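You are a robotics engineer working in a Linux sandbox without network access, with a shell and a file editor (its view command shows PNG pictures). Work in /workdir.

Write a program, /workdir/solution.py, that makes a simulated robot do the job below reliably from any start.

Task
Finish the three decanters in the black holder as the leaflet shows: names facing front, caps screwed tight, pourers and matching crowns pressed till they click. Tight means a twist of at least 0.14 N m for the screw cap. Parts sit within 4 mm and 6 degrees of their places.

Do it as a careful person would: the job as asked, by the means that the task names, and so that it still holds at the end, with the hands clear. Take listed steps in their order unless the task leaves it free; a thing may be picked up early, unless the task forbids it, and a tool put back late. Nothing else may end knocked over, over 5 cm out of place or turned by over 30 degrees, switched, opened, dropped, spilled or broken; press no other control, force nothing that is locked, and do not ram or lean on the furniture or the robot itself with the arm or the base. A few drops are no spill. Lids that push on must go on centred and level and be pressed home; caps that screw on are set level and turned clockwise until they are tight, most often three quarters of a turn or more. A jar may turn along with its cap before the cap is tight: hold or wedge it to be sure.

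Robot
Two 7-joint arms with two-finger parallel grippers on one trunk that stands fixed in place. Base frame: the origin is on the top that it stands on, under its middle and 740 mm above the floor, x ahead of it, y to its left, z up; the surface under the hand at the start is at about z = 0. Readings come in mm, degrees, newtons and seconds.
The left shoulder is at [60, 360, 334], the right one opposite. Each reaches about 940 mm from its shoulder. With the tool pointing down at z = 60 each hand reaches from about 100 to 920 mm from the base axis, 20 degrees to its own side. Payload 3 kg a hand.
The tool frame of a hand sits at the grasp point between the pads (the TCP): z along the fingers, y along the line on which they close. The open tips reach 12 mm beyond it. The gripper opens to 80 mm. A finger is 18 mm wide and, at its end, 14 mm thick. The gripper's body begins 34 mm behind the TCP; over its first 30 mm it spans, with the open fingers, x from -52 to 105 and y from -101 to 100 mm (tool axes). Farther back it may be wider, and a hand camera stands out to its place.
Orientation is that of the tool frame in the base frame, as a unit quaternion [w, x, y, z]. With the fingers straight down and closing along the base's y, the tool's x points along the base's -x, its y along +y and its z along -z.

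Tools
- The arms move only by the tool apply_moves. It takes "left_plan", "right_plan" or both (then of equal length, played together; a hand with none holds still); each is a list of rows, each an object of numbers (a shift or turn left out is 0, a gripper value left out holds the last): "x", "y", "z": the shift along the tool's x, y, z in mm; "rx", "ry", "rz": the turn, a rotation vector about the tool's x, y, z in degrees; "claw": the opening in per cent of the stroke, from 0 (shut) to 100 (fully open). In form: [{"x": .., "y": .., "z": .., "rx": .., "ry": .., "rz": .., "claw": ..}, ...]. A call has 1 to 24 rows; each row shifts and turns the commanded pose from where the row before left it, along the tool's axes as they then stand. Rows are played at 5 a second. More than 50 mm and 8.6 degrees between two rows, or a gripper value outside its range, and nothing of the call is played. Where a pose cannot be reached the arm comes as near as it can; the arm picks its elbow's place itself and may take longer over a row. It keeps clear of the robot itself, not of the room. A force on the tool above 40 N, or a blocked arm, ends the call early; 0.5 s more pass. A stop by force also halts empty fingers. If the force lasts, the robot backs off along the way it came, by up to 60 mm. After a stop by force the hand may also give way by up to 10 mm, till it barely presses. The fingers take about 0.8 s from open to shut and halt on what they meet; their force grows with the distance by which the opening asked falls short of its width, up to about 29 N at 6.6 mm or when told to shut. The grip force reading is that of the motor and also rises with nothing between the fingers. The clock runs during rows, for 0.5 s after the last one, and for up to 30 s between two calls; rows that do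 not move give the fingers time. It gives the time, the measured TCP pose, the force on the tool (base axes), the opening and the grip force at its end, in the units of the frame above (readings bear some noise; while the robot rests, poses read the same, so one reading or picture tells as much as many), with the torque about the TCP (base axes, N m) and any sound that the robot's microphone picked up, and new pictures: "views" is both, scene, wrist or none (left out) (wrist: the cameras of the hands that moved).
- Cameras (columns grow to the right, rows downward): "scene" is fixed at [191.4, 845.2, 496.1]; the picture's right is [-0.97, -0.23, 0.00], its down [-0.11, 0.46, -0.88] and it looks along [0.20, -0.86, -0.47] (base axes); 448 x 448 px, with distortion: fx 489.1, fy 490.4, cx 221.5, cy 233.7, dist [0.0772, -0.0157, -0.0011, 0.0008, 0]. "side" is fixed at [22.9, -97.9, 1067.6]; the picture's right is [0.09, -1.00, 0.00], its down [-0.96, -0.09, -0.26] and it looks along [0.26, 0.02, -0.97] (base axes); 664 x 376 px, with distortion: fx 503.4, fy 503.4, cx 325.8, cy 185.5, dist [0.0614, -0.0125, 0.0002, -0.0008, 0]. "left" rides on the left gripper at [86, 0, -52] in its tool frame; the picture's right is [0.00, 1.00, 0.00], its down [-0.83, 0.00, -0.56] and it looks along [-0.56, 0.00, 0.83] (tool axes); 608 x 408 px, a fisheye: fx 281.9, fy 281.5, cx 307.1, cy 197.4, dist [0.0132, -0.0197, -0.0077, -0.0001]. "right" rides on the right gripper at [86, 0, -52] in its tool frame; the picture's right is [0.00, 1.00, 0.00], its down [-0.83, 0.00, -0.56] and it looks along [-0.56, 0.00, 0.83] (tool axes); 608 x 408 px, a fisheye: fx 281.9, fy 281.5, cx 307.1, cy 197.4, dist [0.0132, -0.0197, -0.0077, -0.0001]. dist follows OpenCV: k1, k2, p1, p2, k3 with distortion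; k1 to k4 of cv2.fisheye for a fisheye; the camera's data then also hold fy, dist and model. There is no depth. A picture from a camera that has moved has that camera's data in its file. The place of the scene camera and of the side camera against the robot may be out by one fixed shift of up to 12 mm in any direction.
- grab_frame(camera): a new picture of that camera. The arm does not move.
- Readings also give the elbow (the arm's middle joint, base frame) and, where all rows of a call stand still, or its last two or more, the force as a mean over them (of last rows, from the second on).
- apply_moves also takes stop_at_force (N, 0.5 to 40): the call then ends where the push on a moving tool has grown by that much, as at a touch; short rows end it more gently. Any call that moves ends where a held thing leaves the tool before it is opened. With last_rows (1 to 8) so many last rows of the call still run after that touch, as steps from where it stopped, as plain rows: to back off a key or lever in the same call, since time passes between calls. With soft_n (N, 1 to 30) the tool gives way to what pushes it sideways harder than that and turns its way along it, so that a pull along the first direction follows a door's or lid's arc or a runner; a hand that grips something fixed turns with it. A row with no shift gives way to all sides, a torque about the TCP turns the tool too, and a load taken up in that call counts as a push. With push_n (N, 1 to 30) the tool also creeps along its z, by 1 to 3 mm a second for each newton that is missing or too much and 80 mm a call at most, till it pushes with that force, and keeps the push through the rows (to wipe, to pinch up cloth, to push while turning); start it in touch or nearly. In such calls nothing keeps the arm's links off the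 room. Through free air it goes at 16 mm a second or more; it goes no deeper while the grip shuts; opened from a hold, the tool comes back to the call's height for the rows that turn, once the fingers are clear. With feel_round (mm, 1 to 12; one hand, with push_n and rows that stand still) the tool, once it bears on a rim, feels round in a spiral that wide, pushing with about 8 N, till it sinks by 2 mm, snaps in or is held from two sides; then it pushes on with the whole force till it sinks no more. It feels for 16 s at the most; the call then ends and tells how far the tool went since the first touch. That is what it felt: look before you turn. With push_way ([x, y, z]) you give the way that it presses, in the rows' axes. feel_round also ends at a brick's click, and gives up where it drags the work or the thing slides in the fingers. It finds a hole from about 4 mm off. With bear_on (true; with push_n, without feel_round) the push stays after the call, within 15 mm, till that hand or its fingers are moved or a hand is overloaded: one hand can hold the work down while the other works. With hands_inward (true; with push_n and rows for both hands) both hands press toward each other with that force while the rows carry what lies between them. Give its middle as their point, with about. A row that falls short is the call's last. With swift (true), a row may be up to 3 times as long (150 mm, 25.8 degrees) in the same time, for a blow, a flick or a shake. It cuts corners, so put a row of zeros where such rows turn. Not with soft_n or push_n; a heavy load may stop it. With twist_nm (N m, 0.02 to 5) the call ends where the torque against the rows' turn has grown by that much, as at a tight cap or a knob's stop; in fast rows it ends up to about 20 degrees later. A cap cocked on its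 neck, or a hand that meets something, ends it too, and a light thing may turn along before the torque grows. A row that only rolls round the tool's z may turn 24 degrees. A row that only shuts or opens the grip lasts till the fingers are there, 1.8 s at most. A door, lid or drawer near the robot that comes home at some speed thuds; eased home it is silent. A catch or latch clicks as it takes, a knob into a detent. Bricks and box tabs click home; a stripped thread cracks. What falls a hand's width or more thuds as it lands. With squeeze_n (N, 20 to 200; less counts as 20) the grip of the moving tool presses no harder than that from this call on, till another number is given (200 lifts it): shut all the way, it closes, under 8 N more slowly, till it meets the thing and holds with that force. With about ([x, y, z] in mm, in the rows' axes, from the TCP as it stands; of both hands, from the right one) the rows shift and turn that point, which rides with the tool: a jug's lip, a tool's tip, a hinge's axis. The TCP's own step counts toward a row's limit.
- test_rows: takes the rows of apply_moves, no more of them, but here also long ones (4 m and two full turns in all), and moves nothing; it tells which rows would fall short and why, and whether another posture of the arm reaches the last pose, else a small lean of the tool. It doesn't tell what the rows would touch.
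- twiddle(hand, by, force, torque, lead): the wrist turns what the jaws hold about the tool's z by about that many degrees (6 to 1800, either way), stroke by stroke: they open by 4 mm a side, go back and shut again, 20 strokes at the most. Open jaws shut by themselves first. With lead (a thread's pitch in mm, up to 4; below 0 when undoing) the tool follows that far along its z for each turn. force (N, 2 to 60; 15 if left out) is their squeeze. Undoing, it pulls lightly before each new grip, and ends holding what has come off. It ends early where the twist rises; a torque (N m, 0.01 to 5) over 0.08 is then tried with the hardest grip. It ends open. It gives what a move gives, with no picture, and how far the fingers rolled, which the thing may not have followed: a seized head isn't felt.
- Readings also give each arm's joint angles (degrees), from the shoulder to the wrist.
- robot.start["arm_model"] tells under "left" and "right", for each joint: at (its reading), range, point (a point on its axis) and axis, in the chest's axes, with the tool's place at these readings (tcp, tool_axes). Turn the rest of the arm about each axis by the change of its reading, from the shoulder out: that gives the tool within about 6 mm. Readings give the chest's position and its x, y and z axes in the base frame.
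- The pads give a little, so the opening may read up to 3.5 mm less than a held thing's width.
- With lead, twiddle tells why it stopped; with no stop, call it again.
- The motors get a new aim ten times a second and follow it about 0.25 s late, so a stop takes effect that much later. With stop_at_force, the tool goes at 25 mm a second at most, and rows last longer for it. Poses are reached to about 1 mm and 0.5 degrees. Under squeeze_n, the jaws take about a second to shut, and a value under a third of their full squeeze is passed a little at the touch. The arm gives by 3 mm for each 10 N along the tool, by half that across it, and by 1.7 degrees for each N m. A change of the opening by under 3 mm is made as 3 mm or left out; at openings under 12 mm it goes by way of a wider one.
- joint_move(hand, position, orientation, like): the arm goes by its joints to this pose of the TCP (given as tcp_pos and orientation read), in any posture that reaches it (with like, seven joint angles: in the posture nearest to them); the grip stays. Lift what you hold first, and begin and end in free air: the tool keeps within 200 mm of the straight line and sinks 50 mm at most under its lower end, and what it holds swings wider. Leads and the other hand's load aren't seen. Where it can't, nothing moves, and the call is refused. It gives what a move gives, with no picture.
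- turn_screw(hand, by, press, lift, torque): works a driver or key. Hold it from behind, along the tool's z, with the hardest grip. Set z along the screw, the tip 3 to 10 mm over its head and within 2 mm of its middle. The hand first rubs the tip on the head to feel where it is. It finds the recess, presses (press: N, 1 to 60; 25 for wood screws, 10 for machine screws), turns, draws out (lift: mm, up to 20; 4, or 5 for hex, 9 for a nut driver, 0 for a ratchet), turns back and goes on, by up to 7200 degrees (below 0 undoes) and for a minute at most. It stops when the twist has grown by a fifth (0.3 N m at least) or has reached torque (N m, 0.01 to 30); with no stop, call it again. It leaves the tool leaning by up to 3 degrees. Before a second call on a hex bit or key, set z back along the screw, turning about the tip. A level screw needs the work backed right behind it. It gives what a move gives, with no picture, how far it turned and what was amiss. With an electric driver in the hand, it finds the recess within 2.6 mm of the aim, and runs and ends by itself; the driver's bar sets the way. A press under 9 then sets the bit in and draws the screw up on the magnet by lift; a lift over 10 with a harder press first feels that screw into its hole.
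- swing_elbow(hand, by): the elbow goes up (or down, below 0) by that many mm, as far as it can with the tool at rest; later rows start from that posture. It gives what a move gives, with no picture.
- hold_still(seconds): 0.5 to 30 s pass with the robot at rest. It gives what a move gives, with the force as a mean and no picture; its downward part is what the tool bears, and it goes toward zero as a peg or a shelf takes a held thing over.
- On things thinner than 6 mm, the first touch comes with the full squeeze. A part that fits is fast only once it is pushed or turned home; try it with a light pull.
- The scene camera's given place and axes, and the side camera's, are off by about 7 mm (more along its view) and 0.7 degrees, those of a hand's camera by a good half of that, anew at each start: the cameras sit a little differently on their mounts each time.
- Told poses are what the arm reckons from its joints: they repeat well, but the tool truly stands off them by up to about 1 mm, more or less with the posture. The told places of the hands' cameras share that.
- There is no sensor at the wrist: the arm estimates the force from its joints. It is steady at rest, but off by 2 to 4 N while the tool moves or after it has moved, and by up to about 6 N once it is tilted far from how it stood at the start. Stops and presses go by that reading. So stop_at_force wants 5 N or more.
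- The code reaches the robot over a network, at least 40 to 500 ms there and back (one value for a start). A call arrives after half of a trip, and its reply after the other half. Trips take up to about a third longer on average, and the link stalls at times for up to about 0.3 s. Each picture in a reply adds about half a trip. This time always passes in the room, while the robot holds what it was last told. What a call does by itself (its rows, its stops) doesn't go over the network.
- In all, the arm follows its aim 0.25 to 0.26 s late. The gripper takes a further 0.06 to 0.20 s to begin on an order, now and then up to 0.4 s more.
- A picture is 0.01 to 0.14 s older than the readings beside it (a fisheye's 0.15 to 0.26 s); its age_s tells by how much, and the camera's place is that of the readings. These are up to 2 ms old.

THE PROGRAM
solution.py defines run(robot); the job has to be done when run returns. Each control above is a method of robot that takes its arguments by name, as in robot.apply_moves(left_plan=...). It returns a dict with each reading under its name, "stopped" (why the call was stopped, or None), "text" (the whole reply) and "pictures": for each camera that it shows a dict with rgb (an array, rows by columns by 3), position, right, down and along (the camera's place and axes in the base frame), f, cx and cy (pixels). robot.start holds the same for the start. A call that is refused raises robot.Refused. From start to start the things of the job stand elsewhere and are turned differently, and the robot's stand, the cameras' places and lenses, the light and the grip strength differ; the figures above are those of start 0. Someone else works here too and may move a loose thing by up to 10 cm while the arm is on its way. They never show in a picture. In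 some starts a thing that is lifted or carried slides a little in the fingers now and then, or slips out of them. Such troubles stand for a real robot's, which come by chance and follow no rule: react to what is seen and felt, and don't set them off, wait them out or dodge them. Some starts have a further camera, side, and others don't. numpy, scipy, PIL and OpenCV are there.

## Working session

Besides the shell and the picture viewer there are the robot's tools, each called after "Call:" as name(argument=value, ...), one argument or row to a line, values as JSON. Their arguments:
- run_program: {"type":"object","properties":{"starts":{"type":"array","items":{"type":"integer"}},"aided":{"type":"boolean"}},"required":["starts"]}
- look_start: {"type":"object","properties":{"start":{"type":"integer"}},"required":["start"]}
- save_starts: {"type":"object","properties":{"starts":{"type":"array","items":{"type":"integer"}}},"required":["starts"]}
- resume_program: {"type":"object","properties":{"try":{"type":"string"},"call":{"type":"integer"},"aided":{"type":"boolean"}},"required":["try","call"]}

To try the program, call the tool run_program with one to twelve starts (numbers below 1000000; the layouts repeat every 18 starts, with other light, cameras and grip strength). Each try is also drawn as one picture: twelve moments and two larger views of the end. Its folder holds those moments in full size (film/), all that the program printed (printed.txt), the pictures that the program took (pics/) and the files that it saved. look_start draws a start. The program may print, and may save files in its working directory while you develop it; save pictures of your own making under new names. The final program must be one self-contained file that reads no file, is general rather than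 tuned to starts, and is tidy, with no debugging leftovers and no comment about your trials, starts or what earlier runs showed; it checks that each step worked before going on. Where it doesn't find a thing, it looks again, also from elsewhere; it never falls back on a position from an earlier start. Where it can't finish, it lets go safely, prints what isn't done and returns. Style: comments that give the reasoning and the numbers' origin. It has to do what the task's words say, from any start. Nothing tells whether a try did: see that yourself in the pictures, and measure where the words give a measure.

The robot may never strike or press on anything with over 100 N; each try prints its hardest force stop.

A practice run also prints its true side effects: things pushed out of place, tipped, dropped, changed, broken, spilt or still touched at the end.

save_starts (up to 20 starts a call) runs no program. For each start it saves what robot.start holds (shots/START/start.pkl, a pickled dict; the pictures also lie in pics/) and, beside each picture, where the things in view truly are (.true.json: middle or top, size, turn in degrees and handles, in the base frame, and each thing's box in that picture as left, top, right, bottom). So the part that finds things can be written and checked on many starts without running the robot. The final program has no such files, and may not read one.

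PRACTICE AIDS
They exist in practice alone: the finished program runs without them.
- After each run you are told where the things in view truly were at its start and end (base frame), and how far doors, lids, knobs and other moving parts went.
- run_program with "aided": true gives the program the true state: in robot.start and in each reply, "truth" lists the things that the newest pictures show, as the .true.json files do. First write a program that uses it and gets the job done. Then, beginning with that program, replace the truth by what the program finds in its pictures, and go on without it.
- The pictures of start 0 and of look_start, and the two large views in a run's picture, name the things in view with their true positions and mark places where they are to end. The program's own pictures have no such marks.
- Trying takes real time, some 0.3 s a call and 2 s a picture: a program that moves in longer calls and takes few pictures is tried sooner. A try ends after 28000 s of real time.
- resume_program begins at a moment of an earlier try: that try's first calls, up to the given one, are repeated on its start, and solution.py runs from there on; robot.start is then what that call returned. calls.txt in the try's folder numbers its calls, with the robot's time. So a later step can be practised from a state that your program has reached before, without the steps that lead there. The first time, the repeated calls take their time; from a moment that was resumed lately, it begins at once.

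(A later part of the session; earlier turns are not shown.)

Call:
run_program(
  starts=[2018,3333,40417,77777,123456,900001],
)

```text
start 2018: the program ran to its end; ended at 1217 s after 535 calls; force stops 0; side effects: none; picture: runs/040_start2018/film.png
truly, at the start (base frame, mm): red decanter middle [308.0, 299.0, 68.0], turned -79.0 degrees; neck collar middle [468.0, 2.0, 6.0], turned -93.0 degrees; blue decanter middle [226.0, 191.0, 68.0], turned -46.0 degrees; neck collar middle [388.0, -38.0, 6.0], turned 61.0 degrees; green decanter middle [451.0, 232.0, 68.0], turned -112.0 degrees; neck collar middle [394.0, 135.0, 6.0], turned 27.0 degrees; pourer middle [245.0, -315.0, 15.0], turned -90.0 degrees; screw cap middle [344.0, -297.0, 18.0], turned -75.0 degrees; red crown middle [403.0, -344.0, 24.0], turned -96.0 degrees; pourer middle [245.0, -370.0, 15.0], turned -90.0 degrees; screw cap middle [408.0, -241.0, 18.0], turned -90.0 degrees; blue crown middle [486.0, -385.0, 24.0], turned -132.0 degrees; pourer middle [245.0, -425.0, 15.0], turned -90.0 degrees; screw cap middle [383.0, -425.0, 18.0], turned -130.0 degrees; green crown middle [474.0, -195.0, 24.0], turned -68.0 degrees; decanter leaflet middle [617.0, -75.0, 133.0], turned -90.0 degrees
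truly, at the end (base frame, mm): red decanter middle [295.0, 70.0, 76.0], turned -91.0 degrees; neck collar middle [296.0, 71.0, 120.0], turned 26.0 degrees; blue decanter middle [295.0, -40.0, 76.0], turned -88.0 degrees; neck collar middle [296.0, -149.0, 120.0], turned 121.0 degrees; green decanter middle [295.0, -150.0, 76.0], turned 91.0 degrees; neck collar middle [294.0, -40.0, 120.0], turned 63.0 degrees; pourer middle [295.0, -150.0, 145.0], turned -57.0 degrees; screw cap middle [295.0, -40.0, 145.0], turned 76.0 degrees; red crown middle [295.0, 70.0, 150.0], turned 53.0 degrees; pourer middle [295.0, -40.0, 145.0], turned 113.0 degrees; screw cap middle [295.0, -150.0, 145.0], turned -89.0 degrees; blue crown middle [295.0, -40.0, 150.0], turned -12.0 degrees; pourer middle [295.0, 70.0, 145.0], turned 133.0 degrees; screw cap middle [295.0, 70.0, 145.0], turned 23.0 degrees; green crown middle [295.0, -150.0, 150.0], turned 171.0 degrees
something has been moved near the collar
done

start 3333: the program ran to its end; ended at 967 s after 540 calls; force stops 0; side effects: none; picture: runs/040_start3333/film.png
truly, at the start (base frame, mm): red decanter middle [275.0, 476.0, 68.0], turned 93.0 degrees; neck collar middle [403.0, 340.0, 6.0], turned -177.0 degrees; blue decanter middle [175.0, 235.0, 68.0], turned -15.0 degrees; neck collar middle [437.0, 51.0, 6.0], turned -180.0 degrees; green decanter middle [483.0, 259.0, 68.0], turned -116.0 degrees; neck collar middle [448.0, -38.0, 6.0], turned 169.0 degrees; pourer middle [245.0, -215.0, 15.0], turned -90.0 degrees; screw cap middle [320.0, -215.0, 18.0], turned 71.0 degrees; red crown middle [398.0, -266.0, 24.0], turned -93.0 degrees; pourer middle [245.0, -270.0, 15.0], turned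 -90.0 degrees; screw cap middle [341.0, -279.0, 18.0], turned -84.0 degrees; blue crown middle [498.0, -328.0, 24.0], turned 115.0 degrees; pourer middle [245.0, -325.0, 15.0], turned -90.0 degrees; screw cap middle [418.0, -333.0, 18.0], turned -127.0 degrees; green crown middle [430.0, -132.0, 24.0], turned -92.0 degrees; decanter leaflet middle [608.0, -14.0, 133.0], turned -89.0 degrees
truly, at the end (base frame, mm): red decanter middle [295.0, 170.0, 76.0], turned -89.0 degrees; neck collar middle [295.0, -50.0, 120.0], turned 33.0 degrees; blue decanter middle [295.0, 60.0, 76.0], turned -89.0 degrees; neck collar middle [296.0, 59.0, 120.0], turned -119.0 degrees; green decanter middle [295.0, -50.0, 76.0], turned 91.0 degrees; neck collar middle [295.0, 170.0, 120.0], turned -100.0 degrees; pourer middle [295.0, -50.0, 145.0], turned 59.0 degrees; screw cap middle [295.0, -50.0, 145.0], turned -19.0 degrees; red crown middle [295.0, 170.0, 150.0], turned -3.0 degrees; pourer middle [295.0, 60.0, 145.0], turned 151.0 degrees; screw cap middle [295.0, 60.0, 145.0], turned -54.0 degrees; blue crown middle [295.0, 60.0, 150.0], turned -65.0 degrees; pourer middle [295.0, 170.0, 145.0], turned 180.0 degrees; screw cap middle [295.0, 170.0, 145.0], turned 23.0 degrees; green crown middle [295.0, -50.0, 150.0], turned 177.0 degrees
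something has been moved near the green crown
done

start 40417: the program ran to its end; ended at 914 s after 494 calls; force stops 0; side effects: none; picture: runs/040_start40417/film.png
truly, at the start (base frame, mm): red decanter middle [302.0, 339.0, 68.0], turned -68.0 degrees; neck collar middle [137.0, 32.0, 6.0], turned -179.0 degrees; blue decanter middle [165.0, 219.0, 68.0], turned -161.0 degrees; neck collar middle [406.0, -261.0, 6.0], turned -41.0 degrees; green decanter middle [392.0, 224.0, 68.0], turned -120.0 degrees; neck collar middle [428.0, 36.0, 6.0], turned -38.0 degrees; pourer middle [245.0, -315.0, 15.0], turned -90.0 degrees; screw cap middle [376.0, -336.0, 18.0], turned -93.0 degrees; red crown middle [495.0, -254.0, 24.0], turned -54.0 degrees; pourer middle [245.0, -370.0, 15.0], turned -90.0 degrees; screw cap middle [318.0, -308.0, 18.0], turned 21.0 degrees; blue crown middle [446.0, -435.0, 24.0], turned -109.0 degrees; pourer middle [245.0, -425.0, 15.0], turned -90.0 degrees; screw cap middle [434.0, -372.0, 18.0], turned -5.0 degrees; green crown middle [400.0, -160.0, 24.0], turned -91.0 degrees; decanter leaflet middle [594.0, 26.0, 133.0], turned -87.0 degrees
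truly, at the end (base frame, mm): red decanter middle [295.0, 70.0, 76.0], turned -88.0 degrees; neck collar middle [296.0, -40.0, 120.0], turned 93.0 degrees; blue decanter middle [295.0, -40.0, 76.0], turned -88.0 degrees; neck collar middle [295.0, 71.0, 120.0], turned 22.0 degrees; green decanter middle [295.0, -150.0, 76.0], turned 91.0 degrees; neck collar middle [295.0, -150.0, 120.0], turned 175.0 degrees; pourer middle [295.0, -150.0, 145.0], turned -27.0 degrees; screw cap middle [295.0, -40.0, 145.0], turned 59.0 degrees; red crown middle [295.0, 70.0, 150.0], turned 36.0 degrees; pourer middle [295.0, -40.0, 145.0], turned 122.0 degrees; screw cap middle [295.0, -150.0, 145.0], turned -66.0 degrees; blue crown middle [295.0, -40.0, 150.0], turned 10.0 degrees; pourer middle [295.0, 70.0, 145.0], turned 123.0 degrees; screw cap middle [295.0, 70.0, 145.0], turned 58.0 degrees; green crown middle [295.0, -150.0, 150.0], turned -1.0 degrees
done

start 77777: the program ran to its end; ended at 954 s after 498 calls; force stops 0; side effects: none; picture: runs/040_start77777/film.png
truly, at the start (base frame, mm): red decanter middle [488.0, 428.0, 68.0], turned -104.0 degrees; neck collar middle [191.0, 220.0, 6.0], turned 150.0 degrees; blue decanter middle [284.0, 341.0, 68.0], turned 139.0 degrees; neck collar middle [201.0, 138.0, 6.0], turned -37.0 degrees; green decanter middle [401.0, 314.0, 68.0], turned 93.0 degrees; neck collar middle [404.0, 174.0, 6.0], turned -58.0 degrees; pourer middle [245.0, -215.0, 15.0], turned -90.0 degrees; screw cap middle [318.0, -168.0, 18.0], turned -94.0 degrees; red crown middle [488.0, -230.0, 24.0], turned 175.0 degrees; pourer middle [245.0, -270.0, 15.0], turned -90.0 degrees; screw cap middle [400.0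, -316.0, 18.0], turned 119.0 degrees; blue crown middle [538.0, -322.0, 24.0], turned -85.0 degrees; pourer middle [245.0, -325.0, 15.0], turned -90.0 degrees; screw cap middle [315.0, -366.0, 18.0], turned -57.0 degrees; green crown middle [411.0, -213.0, 24.0], turned -85.0 degrees; decanter leaflet middle [610.0, 91.0, 133.0], turned -86.0 degrees
truly, at the end (base frame, mm): red decanter middle [295.0, 170.0, 76.0], turned -88.0 degrees; neck collar middle [295.0, -50.0, 120.0], turned -87.0 degrees; blue decanter middle [295.0, 60.0, 76.0], turned -88.0 degrees; neck collar middle [295.0, 170.0, 120.0], turned 55.0 degrees; green decanter middle [295.0, -50.0, 76.0], turned -88.0 degrees; neck collar middle [295.0, 59.0, 120.0], turned -147.0 degrees; pourer middle [295.0, -50.0, 145.0], turned 32.0 degrees; screw cap middle [295.0, -50.0, 145.0], turned 57.0 degrees; red crown middle [295.0, 170.0, 150.0], turned -94.0 degrees; pourer middle [295.0, 60.0, 145.0], turned 152.0 degrees; screw cap middle [295.0, 60.0, 145.0], turned -30.0 degrees; blue crown middle [295.0, 60.0, 150.0], turned 34.0 degrees; pourer middle [295.0, 170.0, 145.0], turned -178.0 degrees; screw cap middle [295.0, 170.0, 145.0], turned 126.0 degrees; green crown middle [295.0, -50.0, 150.0], turned 154.0 degrees
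done

start 123456: the program ran to its end; ended at 972 s after 542 calls; force stops 0; side effects: none; picture: runs/040_start123456/film.png
truly, at the start (base frame, mm): red decanter middle [371.0, 303.0, 68.0], turned 44.0 degrees; neck collar middle [491.0, 4.0, 6.0], turned -167.0 degrees; blue decanter middle [155.0, 180.0, 68.0], turned 174.0 degrees; neck collar middle [180.0, -144.0, 6.0], turned 42.0 degrees; green decanter middle [422.0, 217.0, 68.0], turned -109.0 degrees; neck collar middle [366.0, 22.0, 6.0], turned -5.0 degrees; pourer middle [245.0, -315.0, 15.0], turned -90.0 degrees; screw cap middle [391.0, -329.0, 18.0], turned -81.0 degrees; red crown middle [542.0, -337.0, 24.0], turned -128.0 degrees; pourer middle [245.0, -370.0, 15.0], turned -90.0 degrees; screw cap middle [333.0, -335.0, 18.0], turned -80.0 degrees; blue crown middle [432.0, -428.0, 24.0], turned -104.0 degrees; pourer middle [245.0, -425.0, 15.0], turned -90.0 degrees; screw cap middle [315.0, -451.0, 18.0], turned -126.0 degrees; green crown middle [388.0, -228.0, 24.0], turned -67.0 degrees; decanter leaflet middle [630.0, -20.0, 133.0], turned -90.0 degrees
truly, at the end (base frame, mm): red decanter middle [295.0, 70.0, 76.0], turned -88.0 degrees; neck collar middle [295.0, -40.0, 120.0], turned 104.0 degrees; blue decanter middle [295.0, -40.0, 76.0], turned -88.0 degrees; neck collar middle [295.0, 69.0, 120.0], turned -44.0 degrees; green decanter middle [295.0, -149.0, 76.0], turned 90.0 degrees; neck collar middle [295.0, -148.0, 120.0], turned 26.0 degrees; pourer middle [295.0, -149.0, 145.0], turned -32.0 degrees; screw cap middle [295.0, -149.0, 145.0], turned 39.0 degrees; red crown middle [295.0, 70.0, 150.0], turned -128.0 degrees; pourer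 middle [295.0, -40.0, 145.0], turned 122.0 degrees; screw cap middle [295.0, 70.0, 145.0], turned -56.0 degrees; blue crown middle [295.0, -40.0, 150.0], turned 16.0 degrees; pourer middle [295.0, 70.0, 145.0], turned 129.0 degrees; screw cap middle [295.0, -40.0, 145.0], turned 26.0 degrees; green crown middle [295.0, -149.0, 150.0], turned 173.0 degrees
something has been moved near the cap
done

start 900001: the program ran to its end; ended at 1031 s after 540 calls; force stops 0; side effects: none; picture: runs/040_start900001/film.png
truly, at the start (base frame, mm): red decanter middle [314.0, 480.0, 68.0], turned -46.0 degrees; neck collar middle [369.0, 153.0, 6.0], turned -86.0 degrees; blue decanter middle [215.0, 341.0, 68.0], turned -175.0 degrees; neck collar middle [429.0, 35.0, 6.0], turned -141.0 degrees; green decanter middle [378.0, 324.0, 68.0], turned -103.0 degrees; neck collar middle [444.0, -46.0, 6.0], turned 48.0 degrees; pourer middle [245.0, -215.0, 15.0], turned -90.0 degrees; screw cap middle [321.0, -206.0, 18.0], turned 23.0 degrees; red crown middle [415.0, -243.0, 24.0], turned -78.0 degrees; pourer middle [245.0, -270.0, 15.0], turned -90.0 degrees; screw cap middle [321.0, -280.0, 18.0], turned -68.0 degrees; blue crown middle [451.0, -349.0, 24.0], turned -93.0 degrees; pourer middle [245.0, -325.0, 15.0], turned -90.0 degrees; screw cap middle [332.0, -407.0, 18.0], turned -116.0 degrees; green crown middle [410.0, -156.0, 24.0], turned -105.0 degrees; decanter leaflet middle [610.0, 46.0, 133.0], turned -88.0 degrees
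truly, at the end (base frame, mm): red decanter middle [295.0, 170.0, 76.0], turned 91.0 degrees; neck collar middle [295.0, -50.0, 120.0], turned -115.0 degrees; blue decanter middle [295.0, 60.0, 76.0], turned -88.0 degrees; neck collar middle [294.0, 61.0, 120.0], turned -169.0 degrees; green decanter middle [295.0, -50.0, 76.0], turned 90.0 degrees; neck collar middle [295.0, 171.0, 120.0], turned 140.0 degrees; pourer middle [295.0, -50.0, 145.0], turned -60.0 degrees; screw cap middle [295.0, -50.0, 145.0], turned -127.0 degrees; red crown middle [295.0, 170.0, 150.0], turned 11.0 degrees; pourer middle [295.0, 60.0, 145.0], turned 151.0 degrees; screw cap middle [295.0, 60.0, 145.0], turned -66.0 degrees; blue crown middle [295.0, 60.0, 150.0], turned 26.0 degrees; pourer middle [295.0, 170.0, 145.0], turned -148.0 degrees; screw cap middle [295.0, 170.0, 145.0], turned 36.0 degrees; green crown middle [295.0, -50.0, 150.0], turned 15.0 degrees
the green decanter has slipped out of the fingers
done
```

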